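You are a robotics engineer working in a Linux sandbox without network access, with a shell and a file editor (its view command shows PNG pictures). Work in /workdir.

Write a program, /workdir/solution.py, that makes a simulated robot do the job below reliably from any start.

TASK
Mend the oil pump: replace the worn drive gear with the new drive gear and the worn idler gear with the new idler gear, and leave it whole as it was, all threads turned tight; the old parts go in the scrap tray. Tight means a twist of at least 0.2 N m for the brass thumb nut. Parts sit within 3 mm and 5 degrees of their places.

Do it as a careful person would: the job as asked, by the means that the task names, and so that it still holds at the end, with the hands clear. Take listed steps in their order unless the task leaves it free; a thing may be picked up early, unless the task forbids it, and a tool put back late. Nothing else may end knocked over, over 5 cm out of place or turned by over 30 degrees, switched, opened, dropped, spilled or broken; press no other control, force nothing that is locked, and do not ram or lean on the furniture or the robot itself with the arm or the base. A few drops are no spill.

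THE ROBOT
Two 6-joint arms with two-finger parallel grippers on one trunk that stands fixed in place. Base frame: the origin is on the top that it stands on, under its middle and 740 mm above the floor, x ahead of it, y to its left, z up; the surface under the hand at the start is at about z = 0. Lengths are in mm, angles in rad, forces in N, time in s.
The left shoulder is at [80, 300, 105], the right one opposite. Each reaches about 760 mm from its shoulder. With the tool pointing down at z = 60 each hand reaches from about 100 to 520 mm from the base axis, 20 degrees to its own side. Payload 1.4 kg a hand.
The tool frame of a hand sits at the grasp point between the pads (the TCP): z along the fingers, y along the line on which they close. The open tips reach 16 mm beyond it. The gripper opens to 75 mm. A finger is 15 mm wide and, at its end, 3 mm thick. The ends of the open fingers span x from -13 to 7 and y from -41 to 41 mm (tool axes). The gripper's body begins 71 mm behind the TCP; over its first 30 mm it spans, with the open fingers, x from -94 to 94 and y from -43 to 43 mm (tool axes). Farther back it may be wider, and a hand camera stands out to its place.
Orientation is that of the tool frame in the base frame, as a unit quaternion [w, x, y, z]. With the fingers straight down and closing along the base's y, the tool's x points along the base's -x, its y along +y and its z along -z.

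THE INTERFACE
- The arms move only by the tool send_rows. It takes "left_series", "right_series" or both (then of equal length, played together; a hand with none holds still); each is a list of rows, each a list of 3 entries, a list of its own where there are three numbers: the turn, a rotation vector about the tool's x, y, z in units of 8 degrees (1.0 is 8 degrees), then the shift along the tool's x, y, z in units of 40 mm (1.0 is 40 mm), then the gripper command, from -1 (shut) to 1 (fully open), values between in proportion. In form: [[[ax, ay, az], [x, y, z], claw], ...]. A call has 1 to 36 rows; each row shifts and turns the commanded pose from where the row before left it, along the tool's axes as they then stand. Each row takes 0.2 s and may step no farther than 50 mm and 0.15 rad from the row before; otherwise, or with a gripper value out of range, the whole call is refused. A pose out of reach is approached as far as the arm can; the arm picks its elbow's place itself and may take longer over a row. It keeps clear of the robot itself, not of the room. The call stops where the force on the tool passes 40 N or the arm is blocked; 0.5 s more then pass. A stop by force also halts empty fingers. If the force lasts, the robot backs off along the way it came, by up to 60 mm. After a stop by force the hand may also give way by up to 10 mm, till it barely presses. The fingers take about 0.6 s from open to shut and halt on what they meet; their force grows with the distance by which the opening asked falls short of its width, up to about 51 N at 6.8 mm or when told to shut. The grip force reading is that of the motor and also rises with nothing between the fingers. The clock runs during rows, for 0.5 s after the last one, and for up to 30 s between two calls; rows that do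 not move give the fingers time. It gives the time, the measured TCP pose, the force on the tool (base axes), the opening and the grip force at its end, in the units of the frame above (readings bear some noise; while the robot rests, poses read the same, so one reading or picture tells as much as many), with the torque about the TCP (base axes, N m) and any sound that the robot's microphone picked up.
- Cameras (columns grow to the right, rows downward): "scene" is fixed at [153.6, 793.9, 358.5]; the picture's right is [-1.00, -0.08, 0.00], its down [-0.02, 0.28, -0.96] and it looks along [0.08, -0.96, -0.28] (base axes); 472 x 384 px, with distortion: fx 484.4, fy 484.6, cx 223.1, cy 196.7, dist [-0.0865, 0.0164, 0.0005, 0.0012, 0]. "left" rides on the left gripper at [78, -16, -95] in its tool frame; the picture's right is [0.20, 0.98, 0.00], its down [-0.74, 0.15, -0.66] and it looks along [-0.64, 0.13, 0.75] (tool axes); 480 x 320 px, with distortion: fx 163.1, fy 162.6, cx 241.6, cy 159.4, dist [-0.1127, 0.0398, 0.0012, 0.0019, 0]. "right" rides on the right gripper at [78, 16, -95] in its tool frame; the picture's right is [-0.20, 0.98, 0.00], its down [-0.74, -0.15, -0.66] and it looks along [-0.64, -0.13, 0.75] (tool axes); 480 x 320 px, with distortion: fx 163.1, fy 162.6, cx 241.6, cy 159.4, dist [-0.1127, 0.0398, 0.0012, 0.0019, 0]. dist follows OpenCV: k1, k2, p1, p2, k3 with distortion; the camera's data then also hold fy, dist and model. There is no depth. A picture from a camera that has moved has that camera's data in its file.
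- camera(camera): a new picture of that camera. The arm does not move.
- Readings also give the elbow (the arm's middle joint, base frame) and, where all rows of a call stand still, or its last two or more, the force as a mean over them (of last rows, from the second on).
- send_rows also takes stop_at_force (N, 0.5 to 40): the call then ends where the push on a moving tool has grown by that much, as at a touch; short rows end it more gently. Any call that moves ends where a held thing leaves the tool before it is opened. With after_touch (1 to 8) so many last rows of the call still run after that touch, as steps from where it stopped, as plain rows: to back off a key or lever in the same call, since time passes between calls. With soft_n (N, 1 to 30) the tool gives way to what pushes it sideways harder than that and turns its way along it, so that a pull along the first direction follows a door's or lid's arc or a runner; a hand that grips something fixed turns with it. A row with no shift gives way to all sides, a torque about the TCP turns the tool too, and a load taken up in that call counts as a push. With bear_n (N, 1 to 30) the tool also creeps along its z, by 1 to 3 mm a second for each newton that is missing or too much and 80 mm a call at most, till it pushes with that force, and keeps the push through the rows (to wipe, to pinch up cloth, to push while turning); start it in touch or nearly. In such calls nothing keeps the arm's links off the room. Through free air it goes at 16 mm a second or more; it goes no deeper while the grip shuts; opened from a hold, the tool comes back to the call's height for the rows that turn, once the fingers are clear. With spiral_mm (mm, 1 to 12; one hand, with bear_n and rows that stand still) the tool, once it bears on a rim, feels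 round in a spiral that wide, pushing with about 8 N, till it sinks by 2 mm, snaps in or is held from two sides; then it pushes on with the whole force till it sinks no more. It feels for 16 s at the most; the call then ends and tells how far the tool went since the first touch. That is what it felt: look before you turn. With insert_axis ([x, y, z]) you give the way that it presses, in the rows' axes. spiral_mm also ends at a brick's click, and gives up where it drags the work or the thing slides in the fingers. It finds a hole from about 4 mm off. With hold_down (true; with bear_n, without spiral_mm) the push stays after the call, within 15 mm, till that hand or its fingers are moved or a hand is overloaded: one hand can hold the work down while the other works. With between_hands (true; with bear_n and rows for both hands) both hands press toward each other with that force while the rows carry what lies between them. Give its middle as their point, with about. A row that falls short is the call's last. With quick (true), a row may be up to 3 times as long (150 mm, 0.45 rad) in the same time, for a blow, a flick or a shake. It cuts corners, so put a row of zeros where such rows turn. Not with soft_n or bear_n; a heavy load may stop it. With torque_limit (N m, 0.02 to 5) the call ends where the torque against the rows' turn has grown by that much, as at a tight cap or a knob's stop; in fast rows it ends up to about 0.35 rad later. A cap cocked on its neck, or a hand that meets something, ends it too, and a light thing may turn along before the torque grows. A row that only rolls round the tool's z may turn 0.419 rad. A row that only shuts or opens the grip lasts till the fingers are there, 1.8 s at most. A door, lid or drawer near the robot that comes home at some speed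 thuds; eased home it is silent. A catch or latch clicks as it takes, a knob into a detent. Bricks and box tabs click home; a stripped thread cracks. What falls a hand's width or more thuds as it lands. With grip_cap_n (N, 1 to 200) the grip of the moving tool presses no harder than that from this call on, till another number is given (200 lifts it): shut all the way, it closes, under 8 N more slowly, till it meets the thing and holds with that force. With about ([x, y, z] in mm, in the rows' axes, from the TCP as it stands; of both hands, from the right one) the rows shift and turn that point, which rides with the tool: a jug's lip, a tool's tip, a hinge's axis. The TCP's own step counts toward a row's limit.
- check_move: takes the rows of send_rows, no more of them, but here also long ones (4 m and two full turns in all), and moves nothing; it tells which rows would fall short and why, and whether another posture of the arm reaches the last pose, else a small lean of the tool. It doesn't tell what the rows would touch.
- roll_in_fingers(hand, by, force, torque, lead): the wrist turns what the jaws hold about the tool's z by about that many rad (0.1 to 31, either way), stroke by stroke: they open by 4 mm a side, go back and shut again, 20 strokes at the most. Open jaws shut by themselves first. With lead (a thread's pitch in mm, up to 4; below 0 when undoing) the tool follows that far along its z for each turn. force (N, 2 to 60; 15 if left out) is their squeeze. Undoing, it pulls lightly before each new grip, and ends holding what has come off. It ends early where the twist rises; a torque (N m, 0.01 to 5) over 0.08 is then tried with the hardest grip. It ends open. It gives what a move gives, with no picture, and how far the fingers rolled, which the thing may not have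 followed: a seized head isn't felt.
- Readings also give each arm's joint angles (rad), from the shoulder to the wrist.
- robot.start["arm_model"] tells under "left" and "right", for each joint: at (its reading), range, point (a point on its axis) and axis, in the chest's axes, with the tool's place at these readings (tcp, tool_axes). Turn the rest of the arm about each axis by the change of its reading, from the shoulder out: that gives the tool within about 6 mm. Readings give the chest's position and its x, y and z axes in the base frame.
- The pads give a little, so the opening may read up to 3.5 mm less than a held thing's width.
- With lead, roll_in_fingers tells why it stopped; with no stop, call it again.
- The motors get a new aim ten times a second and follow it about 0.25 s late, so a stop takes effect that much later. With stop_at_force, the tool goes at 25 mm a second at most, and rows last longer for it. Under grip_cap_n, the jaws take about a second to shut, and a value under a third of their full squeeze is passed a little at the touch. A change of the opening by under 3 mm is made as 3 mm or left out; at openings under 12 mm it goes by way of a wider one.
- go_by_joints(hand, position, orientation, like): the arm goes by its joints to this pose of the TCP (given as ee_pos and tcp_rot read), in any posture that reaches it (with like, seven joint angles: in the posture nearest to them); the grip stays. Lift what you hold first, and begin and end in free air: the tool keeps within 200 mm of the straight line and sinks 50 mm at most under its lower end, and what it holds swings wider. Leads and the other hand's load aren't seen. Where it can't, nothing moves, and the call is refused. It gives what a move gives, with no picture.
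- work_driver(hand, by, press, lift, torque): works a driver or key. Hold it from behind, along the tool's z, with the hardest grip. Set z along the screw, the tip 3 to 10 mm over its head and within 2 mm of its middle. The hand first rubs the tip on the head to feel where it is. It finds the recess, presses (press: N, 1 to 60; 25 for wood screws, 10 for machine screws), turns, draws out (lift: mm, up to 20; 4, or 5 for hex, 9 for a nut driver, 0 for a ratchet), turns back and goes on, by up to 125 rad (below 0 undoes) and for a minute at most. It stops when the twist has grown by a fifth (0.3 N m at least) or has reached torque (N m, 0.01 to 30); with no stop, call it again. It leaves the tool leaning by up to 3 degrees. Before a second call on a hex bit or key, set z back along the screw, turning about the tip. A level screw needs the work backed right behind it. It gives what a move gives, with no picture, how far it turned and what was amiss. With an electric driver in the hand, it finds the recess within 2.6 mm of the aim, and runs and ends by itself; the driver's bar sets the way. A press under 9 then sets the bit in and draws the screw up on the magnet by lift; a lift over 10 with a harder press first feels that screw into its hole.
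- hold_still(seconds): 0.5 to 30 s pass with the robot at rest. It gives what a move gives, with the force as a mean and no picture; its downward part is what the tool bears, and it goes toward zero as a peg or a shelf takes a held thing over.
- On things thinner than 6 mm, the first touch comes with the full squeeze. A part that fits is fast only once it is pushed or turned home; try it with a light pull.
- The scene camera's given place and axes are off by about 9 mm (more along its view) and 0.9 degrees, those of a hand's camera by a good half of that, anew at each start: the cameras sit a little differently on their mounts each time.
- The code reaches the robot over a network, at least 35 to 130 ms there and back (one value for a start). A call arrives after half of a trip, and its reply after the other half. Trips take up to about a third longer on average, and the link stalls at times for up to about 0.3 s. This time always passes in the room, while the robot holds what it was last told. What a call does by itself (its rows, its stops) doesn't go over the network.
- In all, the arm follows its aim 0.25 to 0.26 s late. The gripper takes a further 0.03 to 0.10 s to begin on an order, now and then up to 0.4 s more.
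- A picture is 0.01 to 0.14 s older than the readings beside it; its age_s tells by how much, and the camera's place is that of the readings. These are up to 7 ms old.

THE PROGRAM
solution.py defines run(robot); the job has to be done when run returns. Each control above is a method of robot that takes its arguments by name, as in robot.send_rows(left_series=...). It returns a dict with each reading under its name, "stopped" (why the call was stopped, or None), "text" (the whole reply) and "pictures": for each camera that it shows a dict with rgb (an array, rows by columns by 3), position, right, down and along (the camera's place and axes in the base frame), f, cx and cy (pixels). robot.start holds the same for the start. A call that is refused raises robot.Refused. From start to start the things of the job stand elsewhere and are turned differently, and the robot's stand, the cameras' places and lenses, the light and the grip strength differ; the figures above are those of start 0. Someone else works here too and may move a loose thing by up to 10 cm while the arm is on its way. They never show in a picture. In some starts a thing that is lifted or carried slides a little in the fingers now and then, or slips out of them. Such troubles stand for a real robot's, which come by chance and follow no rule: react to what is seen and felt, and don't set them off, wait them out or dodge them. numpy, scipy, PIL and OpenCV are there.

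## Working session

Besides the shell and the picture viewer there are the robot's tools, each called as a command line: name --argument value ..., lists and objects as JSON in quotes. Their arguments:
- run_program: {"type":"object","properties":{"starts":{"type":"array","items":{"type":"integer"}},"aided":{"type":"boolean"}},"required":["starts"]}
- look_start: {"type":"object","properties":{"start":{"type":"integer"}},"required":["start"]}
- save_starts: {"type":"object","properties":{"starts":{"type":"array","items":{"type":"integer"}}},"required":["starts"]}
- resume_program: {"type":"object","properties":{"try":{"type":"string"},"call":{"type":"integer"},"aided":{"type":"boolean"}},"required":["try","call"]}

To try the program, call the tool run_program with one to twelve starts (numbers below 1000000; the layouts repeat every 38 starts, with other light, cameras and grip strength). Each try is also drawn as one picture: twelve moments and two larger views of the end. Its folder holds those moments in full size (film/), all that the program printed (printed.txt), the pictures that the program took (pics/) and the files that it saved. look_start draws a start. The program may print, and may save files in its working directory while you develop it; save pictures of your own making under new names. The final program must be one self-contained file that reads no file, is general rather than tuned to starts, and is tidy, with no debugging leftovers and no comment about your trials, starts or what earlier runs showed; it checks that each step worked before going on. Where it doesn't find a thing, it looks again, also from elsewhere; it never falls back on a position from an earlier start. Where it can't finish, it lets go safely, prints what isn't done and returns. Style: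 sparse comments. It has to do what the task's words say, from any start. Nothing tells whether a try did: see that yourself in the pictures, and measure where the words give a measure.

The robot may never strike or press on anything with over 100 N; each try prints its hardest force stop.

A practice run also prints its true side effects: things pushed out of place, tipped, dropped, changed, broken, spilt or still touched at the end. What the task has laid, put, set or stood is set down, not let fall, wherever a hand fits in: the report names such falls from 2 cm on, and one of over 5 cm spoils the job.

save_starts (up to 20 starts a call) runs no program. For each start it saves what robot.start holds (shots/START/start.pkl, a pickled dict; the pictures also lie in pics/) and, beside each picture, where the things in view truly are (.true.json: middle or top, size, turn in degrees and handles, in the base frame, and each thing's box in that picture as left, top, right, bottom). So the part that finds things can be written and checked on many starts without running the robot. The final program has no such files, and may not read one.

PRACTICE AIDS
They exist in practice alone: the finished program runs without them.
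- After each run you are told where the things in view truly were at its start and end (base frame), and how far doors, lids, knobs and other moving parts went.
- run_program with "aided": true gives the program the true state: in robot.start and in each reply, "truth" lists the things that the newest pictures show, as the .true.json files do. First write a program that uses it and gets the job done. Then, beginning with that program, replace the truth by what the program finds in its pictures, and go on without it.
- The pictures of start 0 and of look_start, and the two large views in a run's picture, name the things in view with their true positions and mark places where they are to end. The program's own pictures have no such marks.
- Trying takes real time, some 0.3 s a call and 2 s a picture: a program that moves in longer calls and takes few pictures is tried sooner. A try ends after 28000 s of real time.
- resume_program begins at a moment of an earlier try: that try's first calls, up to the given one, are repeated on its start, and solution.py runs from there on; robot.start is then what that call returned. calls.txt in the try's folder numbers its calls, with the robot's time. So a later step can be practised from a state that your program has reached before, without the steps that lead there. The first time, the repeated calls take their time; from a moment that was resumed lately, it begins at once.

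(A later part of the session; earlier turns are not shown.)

```bash
cd /workdir && cat src/g_shop.py src/i_handling.py
```

```text
# ---------------------------------------------------------------- the workplace, and moving about in it

VANTAGES = [(215, 305, -60), (230, 300, 0), (230, 245, 55), (230, 170, 100), (190, 110, 150), (260, 90, 25)]
# ways across: the reach that the hand is drawn in to (None: by way of home), and whether it is set straight
WAYS = [(np.inf, False), (320, False), (240, False), (None, False), (400, True), (320, True), (240, True)]


class Workplace:
    """Knows where things are, and takes the hands from place to place without touching them."""

    def __init__(self, robot):
        self.robot = robot
        self.arms = [Arm(robot, side) for side in SIDES]
        self.survey, self.leaflet, self.fixtures = None, [], POLE
        self.plain = self.busy = None
        self.tray = Thing("scrap tray", "tray", red)
        self.things, self.active = [self.tray], None
        self.leeway = 0.0  # grows where a thing is hard to get at: narrows the fingers' play and the robot's margin

    def held_by(self, arm):
        return next((thing for thing in self.things if thing.anchor is arm), None)

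    def shapes(self, *but):
        """Everything that is known, as (shape, pose)."""
        loose = [shape for thing in self.things if thing not in but and not thing.lost for shape in thing.shapes]
        return self.fixtures + loose + (placed(PUMP, self.survey.pose) if self.survey and "pump" not in but else [])

    def set_leaflet_back(self, thing):
        """Where a thing seems to lie within the leaflet's foot, the leaflet must stand farther back."""
        for pose in self.leaflet:
            x, y, z = apply(inv(pose) @ thing.pose, thing.cloud).T
            back = (x - LEAFLET_SLOPE * z)[np.abs(y) < 212].max(initial=0)
            if 0 < back < 35:
                self.fixtures = POLE + placed(WHOLE_LEAFLET, pose @ frame([back, 0, 0]))

    def other(self, arm):
        return self.arms[1 - self.arms.index(arm)]

    def own_room(self, arm, q, balls):
        """About how far balls that ride on the tool are from where the robot keeps clear of itself."""
        read, other = carried(arm.chain.pose(q), balls), self.other(arm)
        pairs = ((arm.links(q - arm.errors, 3) + [0, 0, 0, 14], read[balls[:, 3] < 40]),
                 (np.vstack([other.links(self.home(other)) + [0, 0, 0, 25], STAND]), read[balls[:, 3] > 4]))
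        return min((cdist(near[:, :3], body[:, :3]) - near[:, 3:] - body[:, 3]).min() for body, near in pairs)

    def cramped(self, arm, q):
        """Whether the hand is close by the robot itself."""
        return self.own_room(arm, q, hand_balls(OPEN)) < 40

    def way_up(self, arm):
        """The step for each mm of rise: straight up, but close by the robot back the way that a leaning hand comes."""
        way = UP - self.cramped(arm, arm.q) * arm.pose[:3, 2]
        return way / way[2]

    def room(self, arm, q, balls, shapes):
        """The least distance from balls that ride on the tool to shapes, the bench and the robot itself."""
        true = carried(arm.pose_at(q), balls)
        return min((true[:, 2] - true[:, 3]).min(), clearance(true, shapes), self.own_room(arm, q, balls) + self.leeway)

    def cost(self, arm, poses, opening, shapes):
        """How awkward tool poses are for an arm; endless where it can't take them or would touch something."""
        costs, q = [], None
        for pose in poses:
            q = arm.solve(pose, q)
            miss = gap(arm.pose_at(q), pose)
            if norm(miss[:3]) > 1.5 or norm(miss[3:]) > 0.015 or q[2] < 0.5:
                return np.inf
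            room = self.room(arm, q, hand_balls(opening), shapes)
            if room < 1:
                return np.inf
            spare, reach = np.abs(q - arm.chain.limits).min(), arm.reach(pose[:3, 3]) / 400
            costs.append(12 / (room + 3) + 0.04 / spare + 0.1 * q[5] ** 2 + max(reach ** 2, reach ** 5))
        return np.mean(costs)

    @lru_cache
    def home(self, arm):
        outward = np.sign(arm.chain.foot[1]) * rad(45)
        return arm.solve(pointing(arm.chain.foot + spin(outward) @ [180, 0, 170], outward))

    def use(self, arm):
        """Sends the other arm out of this one's way."""
        if self.active is not None and self.active is not arm:
            self.cross(self.active, self.home(self.active))
        self.active = arm

    def travel(self, arm, goal):
        end = arm.solve(goal)
        if norm(gap(arm.pose_at(end), goal) / np.repeat([25, 0.6], 3)) > 1:
            raise Trouble(f"out of the {arm.side} arm's reach")
        if not self.held_by(arm) and self.route(arm, end, self.home(arm), hand_balls(OPEN), self.shapes())[0] < 2:
            raise Trouble(f"the {arm.side} hand would have no way back")
        self.use(arm)
        self.cross(arm, end)

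    def route(self, arm, start, end, balls, shapes):
        """The room to spare on, and the corners of, a way across that clears things that may have been moved."""
        def shunted(q, floor, reach=np.inf, straight=False):
            if reach is None:
                return np.r_[self.home(arm)[:5], q[5]]
            pose = arm.pose_at(q)
            if straight:
                pose, q = pointing(pose[:3, 3], arm.bearing(pose[:3, 3])), None
            out = (pose[:3, 3] - arm.chain.foot) * [1, 1, 0]
            by = UP * max(floor - carried(pose, balls)[:, 2].min(), 0) - unit(out) * max(norm(out) - reach, 0)
            return arm.solve(shifted(pose, by), q)

        step = gap(arm.pose_at(start), arm.pose_at(end))
        floors = ([0] if norm(step[:2]) < 30 and norm(step[3:]) < 0.3 else []) + [85, 105, 125, 145]
        best = -np.inf, None
        for way, floor in itertools.product(WAYS, floors):
            corners = [shunted(start, floor), *(shunted(q, floor, *way) for q in (start, end)), shunted(end, floor)]
            path = [q for a, b in zip(corners, corners[1:]) for q in arm.sweep(a, b, 15)]
            best = max(best, (min(self.room(arm, q, balls, shapes) for q in path), corners), key=by_score)
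            if best[0] > 15 + self.leeway:
                break
        return best[0] - np.clip(self.room(arm, start, balls, shapes) - 2, -12, 0), best[1]

    def cross(self, arm, end):
        """Goes up, across and down to joint readings."""
        held = self.held_by(arm)
        balls, shapes = hand_balls(round(arm.width)), self.shapes(held)
        if held:
            balls = np.vstack([balls, carried(held.local, held.dots)])
        spare, corners = self.route(arm, arm.q, end, balls, shapes)
        if spare < 0:
            raise Trouble(f"no free way for the {arm.side} hand")
        legs = [arm.sweep(a, b, 40) for a, b in zip(corners, corners[1:]) if np.abs(a - b).max() > 0.002]
        path = sum(legs, corners[:1])
        if held:
            path = self.lowered(arm, path, end, balls, shapes)
        path = arm.line(arm.q, path[0], 25) + path + path[-1:] + arm.line(path[-1], end, 25)
        self.must(arm, arm.follow(path, learn=True))

    def lowered(self, arm, path, end, balls, shapes):
        """The same way across, as low as there is room for, so that what slips out doesn't fall far."""
        loose = [thing for thing in self.things if thing.anchor not in (arm, self.survey)]
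        poses, drops, order = [arm.pose_at(q) for q in path], np.zeros(len(path)), np.arange(len(path))
        for i, pose in enumerate(poses):
            tops = [thing.top for thing in loose if norm((thing.place - pose[:3, 3])[:2]) < 140]
            for drop in np.arange(10, carried(pose, balls)[:, 2].min() - max([28, *tops]) - 14, 10):
                if self.room(arm, arm.solve(shifted(pose, -drop * UP), path[i]), balls, shapes) < 22:
                    break
                drops[i] = drop
        for i, q in ((0, arm.q), (-1, end)):
            drops[i] = min(drops[i], poses[i][2, 3] - arm.pose_at(q)[2, 3])
        drops = (drops + 24 * np.abs(order - order[:, None])).min(1)
        return [arm.solve(shifted(pose, -drop * UP), q) for pose, drop, q in zip(poses, drops, path)]

    def must(self, arm, done):
        """Goes on only if a move was done and what the hand held is still in it."""
        thing, why = self.held_by(arm), arm.reply["stopped"]
        if thing and why:
            arm.grip(0.0)
        if thing and arm.width < thing.hold.width - 6:
            thing.lose()
            arm.load = 0.0
            raise Trouble(f"the {thing.name} slipped out")
        if not done:
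            raise Trouble(f"the {arm.side} arm was stopped: {why or 'out of reach'}")

    def shoot(self, arm):
        """A shot that also knows where the robot hides the bench."""
        shot = arm.look()
        balls = [carried(each.pose, hand_balls(round(each.width))) for each in self.arms]
        shot.free = shot.uncovered(np.vstack(balls + [each.links(each.q) for each in self.arms]))
        return shot

    def look_round(self, aside=0.0):
        """Shots of the whole bench by both hands."""
        shots = []
        for arm in self.arms:
            self.use(arm)
            side = np.sign(arm.chain.foot[1])
            arm.grip(OPEN)
            for x, y, heading in VANTAGES:
                with suppress(Trouble):
                    self.travel(arm, pointing([x, side * y, 160], -side * (rad(heading) - aside), -0.1))
                    shots.append(self.shoot(arm))
        return shots

    def screened(self, points, camera):
        """The share of the points that the pump hides from a camera."""
        return hidden(points, camera[:3, 3], HOUSING, self.survey.pose).mean()

    def look_at(self, point, count, height=110, aside=0.0):
        """Shots from several sides of what rests at a point."""
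        options, shapes, height = [], self.shapes(), max(height, point[2] + 80)
        stands = [(-70, 0, -0.1), (-30, 0, 0), (10, 0, 0), (30, 25, 0), (50, 0, 0.25), (110, 15, 0.2), (170, 25, 0.2)]
        for arm, (back, z, lean), turn in itertools.product(self.arms, stands, np.arange(-1.6, 1.7, 0.4)):
            heading = arm.bearing(point) + turn + aside / 2
            pose = pointing(point * [1, 1, 0] + spin(heading) @ [-back, 0, height + z], heading, lean)
            cost = self.cost(arm, [pose, shifted(pose, -12 * UP)], OPEN, shapes)
            if cost < np.inf:
                camera, round_it = pose @ arm.mount, point + np.c_[disc(16)[::6], np.full(8, 22)]
                sight = camera[:3, 3] - point
                cost += norm(sight) / 60 + 4 * self.screened(round_it, camera) + 6 * max(unit(sight)[2] - 0.8, 0)
                options.append([cost + 0.3 * (arm is not self.active), arm, unit(sight), pose])
        shots = []
        while options and len(shots) < count:
            _, arm, sight, pose = options.pop(np.argmin([option[0] for option in options]))
            with suppress(Trouble):
                self.travel(arm, pose)
                arm.grip(OPEN)
                shots.append(self.shoot(arm))
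            for option in options:
                option[0] += 3 * max(1 - norm(option[2] - sight) / 0.6, 0) + 2 * (option[1] is not arm)
        return shots

    def known(self, shapes):
        """The bench's cells under the robot and these shapes."""
        bases = (np.abs(BENCH[..., 0] - 60) < 42) & (np.abs(np.abs(BENCH[..., 1]) - 300) < 107)
        return bases | footprint(shapes, 5)

    def deck(self):
        """The bench's cells under the pump's housing."""
        return footprint(placed(COVER, self.survey.pose), 6)

    def levels(self):
        """The height of what a thing would rest on at each cell."""
        tray = footprint([] if self.tray.lost else self.tray.shapes)
        covered = any(thing.kind == "cover" and thing.anchor is self.survey for thing in self.things)
        plate = footprint(placed(PUMP[:1], self.survey.pose))
        return np.select([self.deck(), plate, tray], [DECK + 14 * covered, 8, 4])

    def on_pump(self, thing):
        """Whether a thing is on the pump's housing or hard by it."""
        return (footprint(thing.shapes, 8) & self.deck()).any()

    def spots(self, thing, arms):
        """Free places on the bench for a thing that suit these arms, best first."""
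        space = room_round(~self.plain | self.known(self.shapes(thing)))
        radius = 50 if thing.kind == "cover" else 18
        reach = np.array([arm.reach(BENCH) for arm in arms])
        score = (space - radius).clip(None, 45) - 0.13 * apart(self.survey.pose[:3, 3])
        score -= 0.4 * (np.abs(reach - 275) - 40).clip(0).sum(0) + 0.6 * (130 - BENCH[..., 0]).clip(0)
        score -= 1000 * (space < min(radius + 12, 40))
        return [BENCH[cell] for cell in peaks(score, 8, 30) if score[cell] > -500], space


# ---------------------------------------------------------------- taking and putting

LEANS = (0.0, 0.2, 0.4)
ANY_LEAN = (0.0, 0.3, -0.3, 0.6, -0.6, 0.7, -0.7, 0.8, -0.8)


def turned_to(held, tilt):
    """The axes of a held thing once the tool leans from straight down just so far that the thing has this tilt."""
    axes = DOWN @ held[:3, :3]
    return rot(unit(np.cross(axes[:, 2], UP) + [0, 1e-6, 0]) * (tilt_of(axes) - tilt)) @ axes


def pinched(held, hold):
    """A thing's pose in the tool once the pads have centred it and, if it was only a little off, set it straight."""
    point, axis = apply(held, hold.height * UP), held[:3, 2]
    off = (axis[1] - np.clip(axis[1], -0.02, 0.02)) * (abs(axis[1]) < 0.2)
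    return frame(point * [1, 0, 1], rot(np.cross(axis, [0, -off, 0]))) @ frame(-point) @ held


def cheapest(options):
    """The pair (cost, choice) of least cost; the choice is None if all are endless."""
    return min([(np.inf, None), *options], key=by_score)


class Handling(Finding):
    """Takes loose things up and sets them down."""

    def grasp_cost(self, thing, pose, grasp, backs=(3, 22)):
        tool = thing.tool(grasp, pose)
        if clearance(carried(tool, hand_balls(grasp.hold.width + 4)), placed(thing.parts, pose)) < 0:
            return np.inf
        tools = [shifted(thing.tool(grasp, pose, back), max(-thing.floor(pose), 0) * UP) for back in backs]
        cost = self.cost(grasp.arm, tools, grasp.hold.opening, self.shapes(thing))
        if cost < np.inf:
            cost += 5 * self.screened(apply(pose, thing.cloud[::4]), tool @ grasp.arm.mount)
        return cost + abs(grasp.lean) + 0.4 * grasp.rise + 2 * abs(grasp.roll) + 4 * abs(grasp.skew)

    def allowed(self, thing, grasp):
        """Close by the robot, its own check has the last word on a grasp."""
        arm = grasp.arm
        if not self.cramped(arm, arm.solve(thing.tool(grasp))):
            return True
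        self.use(arm)
        return arm.allows([thing.tool(grasp, back=back) for back in (90, 45, 20, self.leeway / 4 - 2)])

    def grasps(self, thing, pose, arms, leans, manners, allowed=lambda thing, grasp: True):
        """The ways (cost, grasp) to take a thing at a pose, best first."""
        found = []
        for way in itertools.product(arms, thing.turns(pose), leans):
            best = np.inf, None
            for grasp in (Grasp(*way, *manner) for manner in manners):
                if best[0] > 3 + abs(grasp.lean):
                    cost = self.grasp_cost(thing, pose, grasp) + thing.setback(grasp, pose)
                    if cost < best[0] and allowed(thing, grasp):
                        best = cost, grasp
            found.append(best)
        return sorted((pair for pair in found if pair[1]), key=by_score)

    def at_hand(self, thing, leans, hold):
        """The ways to take a thing where it is."""
        return self.grasps(thing, thing.pose, self.arms, leans, list(thing.manners(hold, self.leeway)), self.allowed)

    def choose(self, thing, ways, after):
        """The grasp that suits best, with after(arm, the thing's pose in the tool) as the cost of what follows."""
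        best, tried = (np.inf, None), set()
        for cost, grasp in ways:
            sort = grasp.arm, grasp.lean, grasp.turn * (len(thing.turns(thing.pose)) == 2)
            if sort not in tried and cost < best[0] - 0.5:
                tried.add(sort)
                best = cheapest([best, (cost + after(grasp.arm, inv(thing.tool(grasp)) @ thing.pose), grasp)])
        return best[1]

    def close_on(self, thing, grasp):
        """Brings the open fingers round a thing, looking on the way, and shuts them."""
        arm = grasp.arm
        thing.failed.append((arm, thing.tool(grasp)))
        self.travel(arm, thing.tool(grasp, back=45))
        arm.grip(grasp.hold.opening)
        self.sight(arm, thing, 8)
        if self.grasp_cost(thing, thing.pose, grasp, [7]) == np.inf:
            raise Trouble(f"the {thing.name} needs another grasp")
        arm.relax()
        self.must(arm, arm.move(thing.tool(grasp, back=24), 8))
        self.sight(arm, thing, 4)
        for slack in np.array([1, 1.3, 1.8]) * (1.5 if thing.tilted else 1):
            arm.settle(thing.tool(grasp), (1.5 if thing.anchor is self.survey else 1.2) * slack, PINCH)
            self.sight(arm, thing, 2)
            if (np.abs(apply(inv(arm.pose) @ thing.tool(grasp), PINCH) - PINCH) < np.array([2, 3, 2.5]) * slack).all():
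                break
        else:
            raise Trouble(f"cannot bring the fingers round the {thing.name}")
        self.must(arm, arm.grip(0.0))
        if abs(arm.width - grasp.hold.width + 0.5) > 3.5:
            self.miss(thing, f"the fingers did not close on the {thing.name}")
        thing.hold, thing.failed = grasp.hold, []

    def lift(self, arm, thing, height):
        """Lifts the thing that the fingers have closed on."""
        arm.origin, anchor = arm.pose, thing.anchor
        thing.set(arm.pose @ pinched(inv(arm.pose) @ thing.pose, thing.hold), arm)
        arm.load, thing.misses = thing.weight, []
        done = arm.move(shifted(arm.pose, height * (UP if anchor or self.on_pump(thing) else self.way_up(arm))), 5)
        self.must(arm, True)
        if not done or anchor is self.survey and arm.pose[2, 3] - arm.origin[2, 3] < height - 9:
            self.let_go(arm, anchor, 30)
            raise Trouble(f"the {thing.name} is stuck")
        self.sight_held(arm.look())

    def take(self, thing, grasp):
        height = max(36, DECK + 8 - thing.floor(thing.pose)) if self.on_pump(thing) else 36 + 6 * thing.tilted
        self.close_on(thing, grasp)
        self.lift(grasp.arm, thing, height)
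        return grasp.arm

    def fetch(self, thing, after, leans=LEANS, any_way_up=False):
        """Takes a thing up with a grasp that suits what follows. If there is none, rights it or hands it over."""
        @lru_cache
        def suits(arm, turn):
            tools = [thing.tool(Grasp(arm, turn, lean, thing.holds[0]), np.eye(4)) for lean in leans]
            return any(after(arm, inv(tool)) < np.inf for tool in tools)

        for _ in range(7):
            if thing.lost:
                self.find(thing)
            if thing.tilted:
                grasp = any_way_up and self.choose(thing, self.at_hand(thing, ANY_LEAN[:5], thing.holds[-1]), after)
            else:
                grasp = self.choose(thing, self.at_hand(thing, leans, thing.holds[0]), after)
            if grasp:
                return self.take(thing, grasp)
            self.improve(thing, lambda arm, turn: suits(arm, turn * (thing.kind == "cover")), leans)
        raise Trouble(f"cannot get the {thing.name} ready")

    def improve(self, thing, suits=lambda arm, turn: True, leans=LEANS):
        """Moves a thing to where it is better for a grasp that suits: more upright, or else turned, or nearer."""
        takers = [arm for arm in self.arms if suits(arm, 0.0) or suits(arm, np.pi)]
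        at_hand = lru_cache(self.at_hand)
        plans = [(LEANS, 0.0, takers), (ANY_LEAN, 0.0, self.arms)]
        if thing.tilted:
            plans = [(ANY_LEAN, stage, arms) for stage in rad(thing.stages)
                     for arms in ([takers, self.arms] if len(takers) == 1 and stage < 0.5 else [self.arms])]
        for first, stage, arms in plans:
            def then(pose):
                stands, righting = tilt_of(pose) < 0.5, (-0.7 if thing.kind == "cover" else 0.7,)
                if stands:
                    pose = upright(pose[:3, 3] * [1, 1, 0], yaw_of(pose))
                ways = self.grasps(thing, pose, arms, leans[:2] if stands else righting, [thing.holds[:1]])
                costs = [cost for cost, grasp in ways if arms is self.arms or suits(grasp.arm, grasp.turn)]
                return costs[0] if costs else np.inf if stands else 20

            def placing(arm, held):
                return self.placing(thing, arm, held, stage, [arm] + [each for each in arms if arm not in arms], then)

            ways = at_hand(thing, first, thing.holds[-1 if stage else 0])
            grasp = self.choose(thing, ways, lambda arm, held: placing(arm, held)[0])
            if grasp:
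                arm = self.take(thing, grasp)
                return self.put(arm, placing(arm, thing.local)[1])
        thing.failed, self.leeway = [], min(self.leeway + 8, 24)
        self.set_leaflet_back(thing)
        self.miss(thing, f"cannot reach the {thing.name}")

    def placing(self, thing, arm, held, tilt, arms, then=lambda pose: 0.0):
        """The cost and the pose of the best way to set a held thing down on the bench at a tilt."""
        axes = turned_to(held, tilt)
        tool = thing.resting(np.zeros(3), axes) @ inv(held)
        if (carried(tool, hand_balls(OPEN)) @ [0, 0, 1, -1]).min() < 0:
            return np.inf, None
        (spots, space), shapes, best = self.spots(thing, arms), self.shapes(thing), (np.inf, None)
        opening = min(thing.holds[-1].opening + 12, OPEN)
        for rank, spot in enumerate(spots):
            options = []
            for turn in np.arange(-1.8, 1.9, 0.45):
                yaw = arm.bearing(spot) + turn + np.pi / 2 - np.arctan2(*tool[1::-1, 1])
                pose = thing.resting(spot, spin(yaw) @ axes)
                pose = shifted(pose, (spot - apply(thing.laying(pose, held)[1], thing.middle)) * [1, 1, 0])
                way, laid = thing.laying(pose, held)
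                cells = ((apply(laid, thing.cloud) - BENCH[0, 0])[:, :2] / CELL).round().astype(int)
                free = space[tuple(cells.clip(0, np.array(space.shape) - 1).T)].min()
                tools = [shifted(pose @ inv(held), z * UP) for z in (-14 if way else 1, 30)]
                tools += [shifted(at, 4 * UP) for at in way]
                if free > 6:
                    options.append((self.cost(arm, tools, opening, shapes) + 20 / free + 0.2 * rank, pose, laid))
            for cost, pose, laid in sorted(options, key=by_score)[:4]:
                if cost < best[0] - 1:
                    best = cheapest([best, (cost + then(laid), pose)])
            if best[0] < np.inf and rank >= 2:
                break
        return best

    def park(self, arm):
        """Sets the held thing down on the bench, upright if the grasp allows, or else back where it was."""
        thing = self.held_by(arm)
        poses = (self.placing(thing, arm, thing.local, tilt, [arm])[1] for tilt in rad(thing.stages))
        self.put(arm, next((pose for pose in poses if pose is not None), arm.origin @ thing.local))

    def put(self, arm, pose, anchor=None):
        """Sets the held thing down at a pose, feeling for what it is to stand on."""
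        thing = self.held_by(arm)
        if pose is None:
            raise Trouble(f"no place to set the {thing.name} down")

        def tool(rise):
            return shifted(pose @ inv(thing.local), rise * UP)

        self.plain &= apart(pose[:3, 3]) > 6
        self.travel(arm, tool(36))
        self.sight_held(arm.look())
        self.must(arm, arm.move(tool(10), 8))
        for depth in (8, 14, 20, 26):
            self.must(arm, arm.press([tool(-depth)], 3))
            if thing.pose[2, 3] - pose[2, 3] + depth > 5:
                break
        way, _ = thing.laying(thing.pose, thing.local)
        if way:
            arm.relax()
            try:
                arm.grip(0.0, grip_cap_n=5)
                arm.press(way, 5)
            finally:
                arm.grip(OPEN, grip_cap_n=200)
        self.let_go(arm, anchor, 40)
        if not thing.tilted:
            self.sight(arm, thing, 4)
        elif anchor is None:
            thing.lose()

    def let_go(self, arm, anchor, rise):
        thing, arm.load = self.held_by(arm), 0.0
        arm.relax()
        thing.set(thing.pose, anchor)
        arm.grip(min(thing.hold.opening + 12 * (anchor is None), OPEN))
        self.must(arm, arm.move(shifted(arm.pose, rise * UP), 6))
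```

```bash
cd /workdir && cat src/j_job.py
```

```text
# ---------------------------------------------------------------- the job

TURNING = BY_RIM._replace(opening=41.0)


class Job(Handling):
    """The steps of the repair, each tried again after a mishap."""

    TRIES = 20

    def __init__(self, robot):
        super().__init__(robot)
        self.nuts = [Thing("thumb nut", "nut", yellow, frame([0, y, NUT_SEAT])) for y in STUDS]
        self.cover = Thing("cover", "cover", grey, frame([0, 0, DECK]))
        self.worn, self.new = ([Thing(f"{state} {kind} gear", kind, hue, frame([0, y, GEAR_SEAT]))
                                for kind, y in BORES.items()] for state, hue in (("worn", rusty), ("new", grey)))
        self.worn[0].seat = self.worn[0].seat @ upright([0, 0, 0], TOOTH / 2)
        self.things += [*self.nuts, self.cover, *self.worn, *self.new]

    def steps(self):
        return ([("find the pump, the tray and the new gears", self.take_stock, None)]
                + [("unscrew a thumb nut", self.unscrew, nut) for nut in self.nuts]
                + [("take the cover off", self.uncover, self.cover)]
                + [(f"scrap the {gear.name}", self.scrap, gear) for gear in self.worn]
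                + [(f"fit the {gear.name}", self.fit_gear, gear) for gear in self.new]
                + [("put the cover on", self.fit_cover, self.cover)]
                + [("screw a thumb nut tight", self.screw_on, nut) for nut in self.nuts]
                + [("see that the pump is whole", self.inspect, None)])

    def work(self):
        steps = self.steps()
        while steps and self.attempt(*steps[0]):
            steps.pop(0)
        self.attempt("clear the hands", self.withdraw, None)
        print("Not done: " + "; ".join(step[0] for step in steps) if steps else "The pump is mended.")

    def attempt(self, title, step, thing):
        self.leeway = 0.0
        for again in range(self.TRIES):
            try:
                if again:
                    self.recover()
                step(thing)
                return True
            except Exception as trouble:  # also a refused call, or a fit that breaks down
                print(f"Trying to {title}: {trouble}")
                if isinstance(trouble, Missing):
                    break
        return False

    def recover(self):
        """Frees the working hand: it sets down what it holds, and rises."""
        arm = self.active
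        if arm and self.held_by(arm):
            thing = self.held_by(arm)
            self.park(arm)
            thing.lose()
        elif arm:
            arm.grip(min(max(arm.width + 14, arm.opening), OPEN))
            arm.move(shifted(arm.pose, max(130 - arm.pose[2, 3], 0) * self.way_up(arm)), 10)

    def withdraw(self, _):
        self.recover()
        if self.active:
            self.cross(self.active, self.home(self.active))

    def inspect(self, _):
        for nut in self.nuts:
            if not self.seated(nut):
                self.screw_on(nut)
        self.check_down([self.cover, *self.nuts], self.look_at(self.survey.pose[:3, 3] + DECK * UP, 3, 170))

    def check_down(self, things, shots):
        """Goes on only if the shots show these things down in their places in the pump."""
        for shot in shots:
            self.sight_pump(shot, *things)
        for thing in things:
            fit = fit_edges(thing.pose, [view_of(shot, thing.parts, self.shapes(thing)) for shot in shots],
                            spread_of([1, 1, 3], 1.5))
            if fit.support < 0.4 or norm(gap(self.survey.pose @ thing.seat, fit.pose)[:3]) > 2.5:
                thing.set(fit.pose, self.survey)
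                raise Trouble(f"the {thing.name} is not down in its place")

    def take_stock(self, _):
        if not self.survey:
            for arm in self.arms:
                self.must(arm, arm.move(pointing([250, arm.chain.foot[1], 160], 0, -0.1)))
            for arm in self.arms:
                self.use(arm)
                if arm.find_mount() < 0.6:
                    print(f"The {arm.side} camera shows its fingers poorly.")
            shots = self.look_round()
            self.survey = survey_pump(self.arms, shots)
            if not self.survey:
                raise Trouble("cannot find the pump")
            for thing in (*self.nuts, self.cover, *self.worn):
                thing.set(self.survey.pose @ thing.seat, self.survey)
            self.leaflet = find_leaflet(shots)
            self.fixtures = POLE + [shape for pose in self.leaflet for shape in placed(LEAFLET, pose)]
            self.plain = (in_all(shots, 2, texture) < 0.45) & (in_all(shots, 2, colour) < 0.5)
            self.busy = blobs(in_all(shots, 15, texture), 14)
            self.search([self.tray], shots)
            self.search(self.new, shots)
        for things in ([self.tray], self.new):
            if any(thing.lost for thing in things):
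                self.find(*(thing for thing in things if thing.lost))
        self.sort_gears()

    def sort_gears(self):
        """Swaps the new gears' names if their shafts show that they were mixed up."""
        drive, idler = self.new
        long = [gear.signs[0].max() - gear.signs[1].max() for gear in self.new]
        mixed = long[0] < max(long[1], -0.1) and self.survey not in (drive.anchor, idler.anchor)
        if mixed:
            for key in ("anchor", "local", "lost", "hold"):
                vars(drive)[key], vars(idler)[key] = vars(idler)[key], vars(drive)[key]
            drive.signs, idler.signs = np.zeros((2, 2, 2))
        return mixed

    def cleared(self, thing):
        """Whether a thing is out of the pump. If it has come to lie on the pump, it is first moved away."""
        for _ in range(4):
            if thing.lost:
                self.find(thing)
            if thing.anchor is self.survey or not self.on_pump(thing):
                return thing.anchor is not self.survey
            self.improve(thing)
        raise Trouble(f"cannot get the {thing.name} off the pump")

    # ------------------------------------------------------------ nuts

    def strokes(self, arm, nut):
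        """The widest range of headings through which an arm can turn a nut on its stud."""
        seat, shapes = self.survey.pose @ nut.seat, self.shapes(nut)
        headings = arm.bearing(seat[:3, 3]) + np.arange(-2.2, 2.3, 0.2)
        costs = [self.cost(arm, [nut.tool(Grasp(arm, heading, 0, TURNING), seat, z) for z in (1, 16)],
                           TURNING.opening, shapes) for heading in headings]
        runs = [[heading for heading, _ in run] for fine, run in
                itertools.groupby(zip(headings, costs), lambda pair: pair[1] < 4) if fine]
        run = max(runs, key=len, default=[0.0])
        spare = max(run[-1] - run[0] - 3.6, 0) / 2
        return run[0] + spare, run[-1] - spare

    def arc(self, arm, nut, start, end, rise=0.0, rate=0.35):
        """Joint readings that roll the hand about a nut on its stud, from one heading to another."""
        path = [None]
        for share in np.linspace(0, 1, int(abs(end - start) / rate) + 2)[1:]:
            grasp = Grasp(arm, start + share * (end - start), 0, TURNING)
            path.append(arm.solve(nut.tool(grasp, back=share * rise), path[-1]))
        return path[1:]

    def regrip(self, arm, nut, start, end, closed=0.0):
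        arm.relax()
        path = self.arc(arm, nut, start, end, rate=0.4)
        self.must(arm, arm.follow([TURNING.opening, *path, path[-1], closed], ease=False, quick=True))
        if abs(arm.width - TURNING.width + 0.5) > 3.5:
            raise Trouble("the fingers did not close on the nut")

    def comes_off(self, arm):
        """A light pull on the nut in the fingers."""
        before = arm.pose
        self.must(arm, arm.press([shifted(before, 9 * UP)], 4))
        return arm.pose[2, 3] - before[2, 3] > 2.8

    def unscrew(self, nut):
        if self.cleared(nut):
            return
        ranges = {arm: self.strokes(arm, nut) for arm in self.arms}
        arm = max(self.arms, key=lambda each: np.ptp(ranges[each]) - each.reach(nut.pose[:3, 3]) / 150)
        low, high = ranges[arm]
        if high - low < 0.7:
            raise Trouble("no room to turn the nut")
        self.close_on(nut, Grasp(arm, (low + high) / 2, 0.0, TURNING))
        start, rise = (low + high) / 2, PITCH / (2 * np.pi)
        for _ in range(int(14 / rise / (high - low))):
            self.must(arm, arm.follow(self.arc(arm, nut, start, high, (high - start) * rise), quick=True))
            nut.local = shifted(nut.local, (high - start) * rise * UP)
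            if nut.local[2, 3] > NUT_SEAT + 5.5 and self.comes_off(arm):
                nut.local = shifted(nut.local, 6 * UP)
                self.lift(arm, nut, 18)
                return self.park(arm)
            start = low
            nut.local[2, 3] = min(nut.local[2, 3], STUD_TOP - 1.5)
            self.regrip(arm, nut, high, low)
        raise Trouble("the nut does not come off")

    def start_nut(self, nut):
        """Sets a nut on its stud and turns it till the thread holds. Returns the arm."""
        def after(arm, held):
            return 6 - np.ptp(self.strokes(arm, nut)) if np.ptp(self.strokes(arm, nut)) > 1.5 else np.inf

        arm = self.fetch(nut, after, (0.0,))
        low, high = self.strokes(arm, nut)

        def held():
            return shifted(nut.local, [nearer, 0, 0])

        def tool(z, heading=high, shift=0):
            yaw = yaw_of(pointing([0, 0, 0], heading) @ nut.local)
            return upright(apply(self.survey.pose, [0, nut.seat[1, 3], z]) + shift, yaw) @ inv(held())

        nearer = 0.0
        self.travel(arm, tool(118))
        self.look_over(arm)
        arm.relax()
        for nearer in (1.0, 2.8, -0.8, 1.0, -2.8):  # a picture tells poorly how far the nut is from the camera
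            self.must(arm, arm.move(tool(107), 8))
            self.look_over(arm)
            shift = arm.settle(tool(100), 0.7, held()[:3, 3])
            self.must(arm, arm.press([tool(91, high, shift)]))
            path = [arm.q]
            for heading in np.linspace(high, low, int((high - low) / 0.14) + 2)[1:]:
                path.append(arm.solve(tool(91.5, heading, shift), path[-1]))
            self.must(arm, arm.follow(path[1:], ease=False))
            if not self.comes_off(arm):
                arm.load, height = 0.0, STUD_TOP - 2 - PITCH * (high - low) / (2 * np.pi)
                nut.set(self.survey.pose @ frame([0, nut.seat[1, 3], height]), self.survey)
                arm.relax()
                return arm
            self.must(arm, arm.move(tool(107, low), 8))
        raise Trouble("the nut does not take the thread")

    def screw_on(self, nut):
        if nut.lost:
            self.find(nut)
        if nut.anchor is self.survey and self.over_seat(nut)[2, 3] < -3.5:  # only upside down does its rim sit so low
            nut.signs = np.array([[0, 2.0], [0, 2.0]])
            self.unscrew(nut)
        if nut.anchor is self.survey:
            arm = max(self.arms, key=lambda each: np.ptp(self.strokes(each, nut)))
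            low, high = self.strokes(arm, nut)
            self.close_on(nut, Grasp(arm, low, 0.0, TURNING))
        else:
            arm = self.start_nut(nut)
            low, high = self.strokes(arm, nut)
        sink = PITCH * (high - low) / (2 * np.pi)
        for _ in range(int(12 / sink)):
            self.regrip(arm, nut, low, high, TURNING.width - 4.5)  # so light that the pads slip once the nut is down
            self.must(arm, arm.follow(self.arc(arm, nut, high, low, -sink, 0.25), ease=False, quick=True))
            nut.local[2, 3] = max(nut.local[2, 3] - sink, NUT_SEAT)
            down = arm.twist > 0.13 or nut.local[2, 3] == NUT_SEAT
            if down and self.tighten(arm, nut, low, min(low + 1.5, high)):
                return
        raise Trouble("the nut does not come tight")

    def tighten(self, arm, nut, low, high):
        """Turns a nut on in small steps till the twist is well over what is asked."""
        self.regrip(arm, nut, low, high)
        twists = []
        for q in self.arc(arm, nut, high, low, rate=0.1):
            self.must(arm, arm.follow([q], ease=False))
            twists.append(arm.twist)
            if twists[-1] > 0.45 or len(twists) > 3 and min(twists[-4:]) > 0.33:
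                print(f"A thumb nut is tight: the twist reads {twists[-1]:.2f} N m.")
                arm.grip(TURNING.opening)
                self.must(arm, arm.move(shifted(arm.pose, 25 * UP), 8))
                nut.local = nut.seat.copy()
                return True
        return False

    # ------------------------------------------------------------ cover and gears

    def look_over(self, arm):
        shot = self.sight_pump(arm.look())
        self.sight_held(shot)
        if shot.support < 0.3:
            raise Trouble(f"the {arm.side} camera cannot make out the pump")

    def over_seat(self, thing):
        """A held thing's pose from its seat."""
        return inv(self.survey.pose @ thing.seat) @ thing.pose

    def seated(self, thing):
        """Whether a thing is in its place in the pump. Looks for it if it is lost."""
        if thing.lost:
            self.find(thing)
        return thing.anchor is self.survey and norm(self.over_seat(thing)[:3, 3]) < 2.5

    def uncover(self, cover):
        if not self.cleared(cover):
            self.park(self.fetch(cover, lambda arm, held: self.placing(cover, arm, held, 0.0, [arm])[0]))

    def scrap(self, gear):
        def placing(arm, held):
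            options, shapes = [], self.shapes(gear)
            axes = turned_to(held, 0.0 if tilt_of(DOWN @ held[:3, :3]) < 0.5 else np.pi / 2)
            heading = np.arctan2(*(axes @ held[:3, :3].T)[1::-1, 1]) - np.pi / 2
            for x, y, turn in itertools.product((-30, 30), (-18, 18), (-0.8, 0, 0.8)):
                place = apply(self.tray.pose, [x, y, 4])
                pose = gear.resting(place, spin(arm.bearing(place) + turn - heading) @ axes)
                room = clearance(carried(pose, gear.dots),
                                 [shape for other in self.worn if other.anchor is self.tray for shape in other.shapes])
                wall = (np.abs(apply(inv(self.tray.pose) @ pose, gear.cloud)[:, :2]) - (62, 52)).max()
                cost = self.cost(arm, [pose @ inv(held)], 54 if axes[2, 2] < 0.9 else 35, shapes)
                options.append((cost + (40 - room) / 5 + max(wall, 0), pose))
            return cheapest(options)

        if self.tray.lost:
            self.find(self.tray)
        if gear.lost:
            self.find(gear)
        if gear.anchor is not self.tray:
            arm = self.fetch(gear, lambda arm, held: placing(arm, held)[0], any_way_up=True)
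            pose = placing(arm, gear.local)[1]
            if pose is not None:
                self.travel(arm, shifted(pose @ inv(gear.local), 80 * UP))
                self.sight(arm, self.tray, 10)
            self.put(arm, placing(arm, gear.local)[1], self.tray)

    def fit_gear(self, gear):
        """Puts a gear in tipped, so that one side of the pocket's rim guides it, with its teeth in the other's gaps."""
        out = np.array([0, np.sign(gear.seat[1, 3]), 0])
        mates = [yaw_of(other.local) for other in self.new if other.anchor is self.survey and other is not gear]
        phase = TOOTH / 2 - sum(mates)

        def tool(held, yaw, z, aside=0.0, tip=0.0):
            face = frame([0, gear.seat[1, 3], DECK + z] + aside * out, rot(np.cross(UP, out) * tip) @ spin(yaw))
            return self.survey.pose @ face @ frame(-STUB * UP) @ inv(held)

        def best_yaw(arm, held):
            ways = [(yaw, [tool(held, yaw, 6, -4, 0.105), tool(held, yaw, -10), tool(held, yaw, -20)])
                    for yaw in phase + TOOTH * np.arange(10)]
            return min((self.cost(arm, way, BY_SHAFT.opening, self.shapes(gear)), yaw) for yaw, way in ways)

        if self.seated(gear):
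            return
        arm = self.fetch(gear, lambda arm, held: best_yaw(arm, held)[0])
        if self.sort_gears():
            raise Trouble("this is the other gear")
        yaw, shift = best_yaw(arm, gear.local)[1], np.zeros(3)

        def at(*place):
            return shifted(tool(gear.local, yaw + twist, *place), shift)

        twist = 0.0
        self.travel(arm, at(55))
        self.look_over(arm)
        self.must(arm, arm.move(at(25), 10))
        arm.relax()
        self.look_over(arm)
        for twist in (0.0, 0.0, 0.08, -0.08, 0.16, -0.16, 0.3):
            shift = np.zeros(3)
            self.must(arm, arm.move(at(14, -4, 0.105), 6))
            self.look_over(arm)
            shift = arm.settle(at(6, -4, 0.105), 1.2, apply(gear.local, STUB * UP)) * [1, 1, 0.5]
            self.must(arm, arm.press([at(-2.5, -4, 0.105)]))
            self.must(arm, arm.press([at(-3.5, 4, 0.105)], 1.5))
            self.must(arm, arm.press([at(-10, 1.5)], 1.5))
            if self.over_seat(gear)[2, 3] < 20:
                self.must(arm, arm.press([at(-31)], 3))
            arm.relax()
            if self.over_seat(gear)[2, 3] < 3:
                self.look_over(arm)
                turned = yaw_of(self.over_seat(gear))
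                self.let_go(arm, self.survey, 30)
                gear.local = gear.seat @ upright([0, 0, 0], turned)
                return
            self.must(arm, arm.move(at(8), 4))
        raise Trouble(f"the {gear.name} does not go in")

    def fit_cover(self, cover):
        def tool(held, z):
            return self.survey.pose @ frame(z * UP) @ inv(held)

        def after(arm, held):
            return self.cost(arm, [tool(held, z) for z in (DECK + 3, 108)], OPEN, self.shapes(cover))

        if self.seated(cover):
            return
        arm = self.fetch(cover, after)
        self.travel(arm, tool(cover.local, 125))
        self.look_over(arm)
        arm.relax()
        for _ in range(6):
            self.must(arm, arm.move(tool(cover.local, 113), 5))
            self.look_over(arm)
            shift = arm.settle(tool(cover.local, 106), 0.7, cover.local[:3, 3])
            self.must(arm, arm.press([shifted(tool(cover.local, 90), shift)]))
            if self.over_seat(cover)[2, 3] < 25:
                self.must(arm, arm.press([shifted(tool(cover.local, DECK - 6), shift)], 3))
            arm.relax()
            if self.over_seat(cover)[2, 3] < 8:  # the fingertips may reach the housing first
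                self.let_go(arm, self.survey, 45)
                cover.local = cover.seat.copy()
                return self.check_down([cover], [arm.look()])
        raise Trouble("the cover does not go on")


def run(robot):
    Job(robot).work()
```

```bash
cd /workdir && ls runs | tail -8 && ls runs/076_start43 | head -30 && cat exp/y_cover.py && grep -v "^ *$" runs/076_start43/log.txt | cut -c1-200 | tail -70
```

```text
074_start1081
075_start1081
076_start39
076_start40
076_start41
076_start42
076_start43
076_start44
calls.txt
ck_0.pkl
ck_1.pkl
ck_2.pkl
ck_3.pkl
ck_4.pkl
ck_5.pkl
ck_6.pkl
film.png
log.txt
printed.txt
solution.py
from dbg import *
Job.TRIES=7
rng=np.random.default_rng();DUE=[]
o_follow=Arm.follow
def follow(a,path,learn=False,**k):
    """Test bed: lets the carried cover fall somewhere on its way across."""
    j=STATE['job'];t=j.held_by(a)
    if not(DUE and t is j.cover and sys._getframe(1).f_code.co_name=='cross' and len(path)>5): return o_follow(a,path,learn,**k)
    DUE.pop();near=[i for i,q in enumerate(path[:-2]) if i and clearance(carried(a.pose_at(q)@t.local@frame(-60*UP),t.dots),j.shapes(t))<25]
    i=rng.choice(near) if near else rng.integers(1,len(path)-2)
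    o_follow(a,path[:i]+[path[i],64.0,path[i+1]],ease=False);a.move(shifted(a.pose,15*UP),20);a.grip(0.0);log('DROP',P(t.pose));return True
Arm.follow=follow
@guarded
def run(rec):
    j=Job(rec);STATE['job']=j;S=j.steps()
    for s in S[:3]: j.attempt(*s)
    for n in range(9):
        DUE[:]=[1]
        if not j.attempt(*(S[8] if j.cover.anchor is not j.survey else S[3])): break
    print('rounds',n+1)
[630 1814] STEP put the cover on
[630 1814]  choose cover None 0.0s
[630 1814]  choose cover None 0.0s
[630 1814]  choose cover None 0.0s
[630 1814]  choose cover None 0.0s
[630 1814] PRINT Trying to put the cover on: cannot reach the cover
[653 1876]   judge #184 cover [448. -84.   0.] 1 2.0s spare -0.08 [0.46 0.44 0.42] [478. -93.  14.] tilt 2 [0. 0. 0. 0.]
[653 1876]   judge #184 cover [448. -84.   0.] 3 12.1s spare 0.07 [0.42 0.41 0.44] [471. -81.  12.] tilt 179 [0.   0.04 0.   0.04]
[653 1876]   judge #184 cover [448. -84.   0.] 2 10.7s spare 0.15 [0.56 0.63 0.59] [486. -74.   6.] tilt 153 [0.44 0.   0.44 0.  ]
[653 1876]  FOUND [('cover', array([486., -74.,   6.]), 153, 'NoneType', 'T[224.0, -144.0] z0.0 y-103.0 t180')]
[653 1876]  choose cover None 0.0s
[653 1876]  choose cover None 0.0s
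[653 1876]  choose cover None 0.0s
[653 1876]  choose cover None 0.0s
[653 1876] PRINT Trying to put the cover on: cannot reach the cover
[676 1938]   judge #191 cover [448. -84.   0.] 1 1.6s spare -0.09 [0.42 0.45 0.43] [479. -95.  14.] tilt 2 [0. 0. 0. 0.]
[676 1938]   judge #191 cover [448. -84.   0.] 3 11.2s spare 0.10 [0.4  0.46 0.41] [469. -86.  17.] tilt 179 [0. 0. 0. 0.]
[676 1938]   judge #191 cover [448. -84.   0.] 2 10.4s spare 0.12 [0.52 0.6  0.58] [485. -74.   7.] tilt 153 [0.46 0.   0.46 0.  ]
[676 1938]  FOUND [('cover', array([485., -74.,   7.]), 153, 'NoneType', 'T[224.0, -144.0] z0.0 y-103.0 t180')]
[676 1938]  choose cover None 0.0s
[676 1938]  choose cover None 0.0s
[676 1938]  choose cover None 0.0s
[676 1938]  choose cover None 0.0s
[676 1938] PRINT Trying to put the cover on: cannot reach the cover
[699 2002]   judge #198 cover [448. -84.   0.] 1 1.9s spare -0.08 [0.44 0.46 0.42] [479. -96.  14.] tilt 3 [0. 0. 0. 0.]
[699 2002]   judge #198 cover [448. -84.   0.] 3 10.4s spare 0.11 [0.41 0.43 0.44] [470. -82.  14.] tilt 179 [0. 0. 0. 0.]
[699 2002]   judge #198 cover [448. -84.   0.] 2 8.7s spare 0.10 [0.48 0.63 0.56] [484. -71.   7.] tilt 153 [0.51 0.   0.51 0.  ]
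[699 2002]  FOUND [('cover', array([470., -82.,  14.]), 179, 'NoneType', 'T[224.0, -144.0] z0.0 y-103.0 t180')]
[699 2002]  choose cover None 0.0s
[699 2002]  choose cover None 0.0s
[699 2002]  choose cover None 0.0s
[699 2002]  choose cover None 0.0s
[699 2002] PRINT Trying to put the cover on: cannot reach the cover
[722 2071]   judge #205 cover [452. -96.   0.] 1 1.6s spare -0.10 [0.4  0.41 0.45] [481. -96.  11.] tilt 3 [0. 0. 0. 0.]
[722 2071]   judge #205 cover [452. -96.   0.] 3 11.0s spare 0.06 [0.36 0.38 0.41] [484. -90.   3.] tilt 179 [0. 0. 0. 0.]
[722 2071]   judge #205 cover [452. -96.   0.] 2 8.9s spare -0.07 [0.38 0.36 0.3 ] [464. -93.  15.] tilt 160 [0. 0. 0. 0.]
[731 2112]   judge #208 cover [440. -60.   0.] 1 1.7s spare 0.02 [0.59 0.42 0.53] [472. -57.   4.] tilt 3 [0.33 0.17 0.33 0.17]
[731 2112]   judge #208 cover [440. -60.   0.] 3 10.4s spare 0.16 [0.5  0.42 0.53] [473. -82.   8.] tilt 177 [0.11 0.   0.11 0.  ]
[731 2112]  FOUND [('cover', array([473., -82.,   8.]), 177, 'NoneType', 'T[224.0, -144.0] z0.0 y-103.0 t180')]
[731 2112]  choose cover None 0.0s
[731 2112]  choose cover None 0.0s
[731 2112]  choose cover None 0.0s
[731 2112]  choose cover None 0.0s
[731 2112] PRINT Trying to put the cover on: cannot reach the cover
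[754 2166]   judge #215 cover [448. -84.   0.] 1 1.8s spare -0.09 [0.47 0.44 0.37] [ 478. -101.   16.] tilt 1 [0. 0. 0. 0.]
[754 2166]   judge #215 cover [448. -84.   0.] 3 10.4s spare 0.07 [0.37 0.42 0.37] [471. -92.  13.] tilt 178 [0. 0. 0. 0.]
[754 2166]   judge #215 cover [448. -84.   0.] 2 8.6s spare -0.09 [0.32 0.34 0.32] [459. -83.  29.] tilt 163 [0. 0. 0. 0.]
[763 2205]   judge #218 cover [452. -92.   0.] 1 1.7s spare -0.12 [0.36 0.4  0.47] [ 484. -109.   15.] tilt 2 [0.   0.01 0.   0.01]
[763 2205]   judge #218 cover [452. -92.   0.] 3 10.8s spare 0.18 [0.45 0.5  0.58] [484. -84.   4.] tilt 173 [0.15 0.   0.15 0.  ]
[763 2205]  FOUND [('cover', array([484., -84.,   4.]), 173, 'NoneType', 'T[224.0, -144.0] z0.0 y-103.0 t180')]
[763 2205]  choose cover None 0.0s
[763 2205]  choose cover None 0.0s
[763 2205]  choose cover None 0.0s
[763 2205]  choose cover None 0.0s
[763 2205] PRINT Trying to put the cover on: cannot reach the cover
[787 2266]   judge #225 cover [516.  68.   0.] 1 1.8s spare -0.35 [0.18 0.2  0.17] [518.  30.  16.] tilt 0 [0. 0. 0. 0.]
[787 2266]   judge #225 cover [516.  68.   0.] 3 9.6s spare -0.06 [0.25 0.25 0.3 ] [523.  36.  12.] tilt 179 [0. 0. 0. 0.]
[787 2266]   judge #225 cover [516.  68.   0.] 2 8.9s spare -0.17 [0.29 0.28 0.18] [518.  29.  16.] tilt 158 [0. 0. 0. 0.]
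[797 2309]   judge #228 cover [436. -48.   0.] 1 1.7s spare -0.01 [0.51 0.33 0.47] [468. -56.  10.] tilt 1 [1.11 0.   1.11 0.  ]
[797 2309]   judge #228 cover [436. -48.   0.] 3 10.5s spare 0.07 [0.51 0.38 0.38] [452. -44.  16.] tilt 177 [0.51 0.24 0.51 0.24]
[797 2309]   judge #228 cover [436. -48.   0.] 2 9.3s spare -0.14 [0.29 0.27 0.33] [442. -66.  22.] tilt 141 [0.27 0.   0.27 0.  ]
[806 2350]   judge #231 cover [ 448. -104.    0.] 1 1.8s spare -0.09 [0.43 0.43 0.49] [481. -91.  16.] tilt 3 [0.   0.02 0.   0.02]
[806 2350]   judge #231 cover [ 448. -104.    0.] 3 11.2s spare 0.11 [0.47 0.41 0.43] [482. -85.   3.] tilt 179 [0.01 0.   0.01 0.  ]
[806 2350]   judge #231 cover [ 448. -104.    0.] 2 10.0s spare -0.20 [0.25 0.33 0.32] [ 468. -117.   34.] tilt 140 [1.17 1.03 1.17 1.03]
[806 2350]  FOUND [('cover', array([482., -85.,   3.]), 179, 'NoneType', 'T[224.0, -144.0] z0.0 y-103.0 t180')]
[806 2350]  choose cover None 0.0s
[806 2350]  choose cover None 0.0s
[806 2350]  choose cover None 0.0s
[806 2350]  choose cover None 0.0s
[806 2350] PRINT Trying to put the cover on: cannot reach the cover
```

```bash
cd /workdir && cat tools/mc.py && cat tools/mcf.py && cat exp/y.py
```

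```text
"""mc.py RUN step kind n seed: how often the planner finds a first move for a randomly dropped thing."""
import sys;sys.path.insert(0,'/workdir/exp')
import sol,harness,pickle,glob,time
from sol import *
np.set_printoptions(precision=1,suppress=True,linewidth=190)
class Stop(Exception): pass
Shape.hollows=[];Workplace.leeway=0.0
def load(run,k): return pickle.load(open(glob.glob(f'/workdir/runs/{run}/ck_{k}.pkl')[0],'rb'))[1]
def fresh(j):
    for t in j.things:
        vars(t).update(KINDS[t.kind]._asdict());t.failed=[];t.dots=np.c_[t.cloud,0*t.cloud[:,0]]
    return j
def sample(j,t,rng):
    lev=j.levels()
    while True:
        p=j.survey.pose[:3,3]+np.r_[rng.normal(0,110,2),0];cell=tuple(((p-BENCH[0,0])[:2]/CELL).round().astype(int))
        if p[0]<30 or norm(p[:2]-j.survey.pose[:2,3])>260: continue
        tilt=rng.choice({'nut':[0,90,180],'drive':[90,90,120],'idler':[90,90,38],'cover':[0]}[t.kind])
        pose=t.resting(np.r_[p[:2],lev[cell]],spin(rng.uniform(0,6.28))@rot([0,rad(tilt),0]))
        pts=np.c_[apply(pose,t.cloud),np.zeros(len(t.cloud))]
        if lev[cell]<20 and clearance(pts,j.shapes(t))>-.5 and min(a.reach(p) for a in j.arms)>90 and clearance(pts,[(s,at@frame(-20*np.array([1,0,0]))) for s,at in j.fixtures[1:]])>0: return pose,tilt
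def plan(j,t,step):
    "Plays the planning with perfect moves; returns the moves."
    moves=[]
    def take(s,thing,g):
        moves.append(f'{g.arm.side[0]}{g.hold.width:.0f}/{g.lean}/{g.roll}/{g.rise}');thing.origin=thing.pose;thing.hold=g.hold
        thing.anchor,thing.local=g.arm,inv(thing.tool(g))@thing.pose
        if sys._getframe(1).f_code.co_name=='fetch': raise Stop
        return g.arm
    def put(s,arm,pose,anchor=None):
        thing=s.held_by(arm)
        if pose is None: raise Trouble('no place')
        tilt=np.degrees(tilt_of(pose));moves.append(f'->{tilt:.0f}')
        if tilt<30: pose=upright(pose[:3,3]*[1,1,0],yaw_of(pose))
        thing.set(pose)
    Handling.take,Handling.put=take,put
    try: step(t)
    except Stop: return True,moves
    except Trouble as e: return False,moves+[str(e)]
if __name__=='__main__':
    run,k,n=sys.argv[1],int(sys.argv[2]),int(sys.argv[3]);rng=np.random.default_rng(int(sys.argv[4]) if len(sys.argv)>4 else 0)
    ok=0;t0=time.time()
    for i in range(n):
        j=fresh(load(run,k));_,step,t=j.steps()[k]
        pose,tilt=sample(j,t,rng);t.set(pose);p=t.place
        r,moves=plan(j,t,step);ok+=r
        if not r or '-v' in sys.argv: print(run[9:],t.name,p,tilt,round(np.degrees(np.arctan2(*pose[1::-1,2]))),r,*moves)
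    print(run,t.name,ok,'of',n,f'{(time.time()-t0)/n:.0f}s each')
"""mcf.py seed n: how often the planner copes with a cover that lies upside down."""
from mc import *
Arm.allows=lambda a,p:True;Workplace.use=lambda j,a:None
rng=np.random.default_rng(int(sys.argv[1]));runs=[f.split('/')[-2] for f in sorted(glob.glob('/workdir/runs/04[2-6]_*/ck_9.pkl'))]
def plan(j,t,step):
    moves=[]
    def take(s,thing,g):
        moves.append(f'{g.arm.side[0]}{g.hold.width:.0f}/{g.lean}/{g.rise}');thing.hold=g.hold;g.arm.q=g.arm.solve(thing.tool(g,back=40));g.arm.width=g.hold.width
        thing.anchor,thing.local=g.arm,inv(thing.tool(g))@thing.pose
        if sys._getframe(1).f_code.co_name=='fetch': raise Stop
        return g.arm
    def put(s,arm,pose,anchor=None):
        thing=s.held_by(arm)
        if pose is None: raise Trouble('no place')
        tool=shifted(pose@inv(thing.local),36*UP);q=arm.solve(tool)
        spare=s.route(arm,arm.q,q,np.vstack([hand_balls(54),carried(thing.local,thing.dots)]),s.shapes(thing))[0]
        moves.append(f'->{np.degrees(tilt_of(pose)):.0f}(way {spare:.0f} reach {arm.reach(tool[:3,3]):.0f} q {q[3:].round(1)})');pose=thing.laying(pose,thing.local)[1]
        if tilt_of(pose)<.5: pose=upright(pose[:3,3]*[1,1,0],yaw_of(pose))
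        thing.set(pose)
    Handling.take,Handling.put=take,put
    try: step(t)
    except Stop: return True,moves
    except Trouble as e: return False,moves+[str(e)]
ok=0;t0=time.time();n=int(sys.argv[2])
for i in range(n):
    run=rng.choice(runs);j=fresh(load(run,8));_,step,t=j.steps()[8];j.leaflet=[p@inv(LEAFLET[0][1]) for s,p in j.fixtures[1:]];j.leeway=0
    while True:
        p=t.place*[1,1,0]*.5+j.survey.pose[:3,3]*.5+np.r_[rng.normal(0,100,2),0];pose=t.resting(p,spin(rng.uniform(0,6.28))@rot([0,np.pi,0]))
        if p[0]>90 and clearance(carried(pose,t.dots),j.shapes(t))>2 and not (footprint(placed(t.parts,pose))&j.known(j.tray.shapes)).any() and min(a.reach(p) for a in j.arms)<430: break
    t.set(pose);log=[]
    for again in range(3):
        r,moves=plan(j,t,step);log+=moves
        if r: break
        if t.lost: t.set(t.pose)
    ok+=r;print(run[9:],p[:2],round(np.degrees(np.arctan2(*pose[1::-1,1]))),r,*log[:7],flush=True)
print(ok,'of',n,f'{(time.time()-t0)/n:.0f}s each')
from dbg import *
@guarded
def run(rec): go(rec)
```

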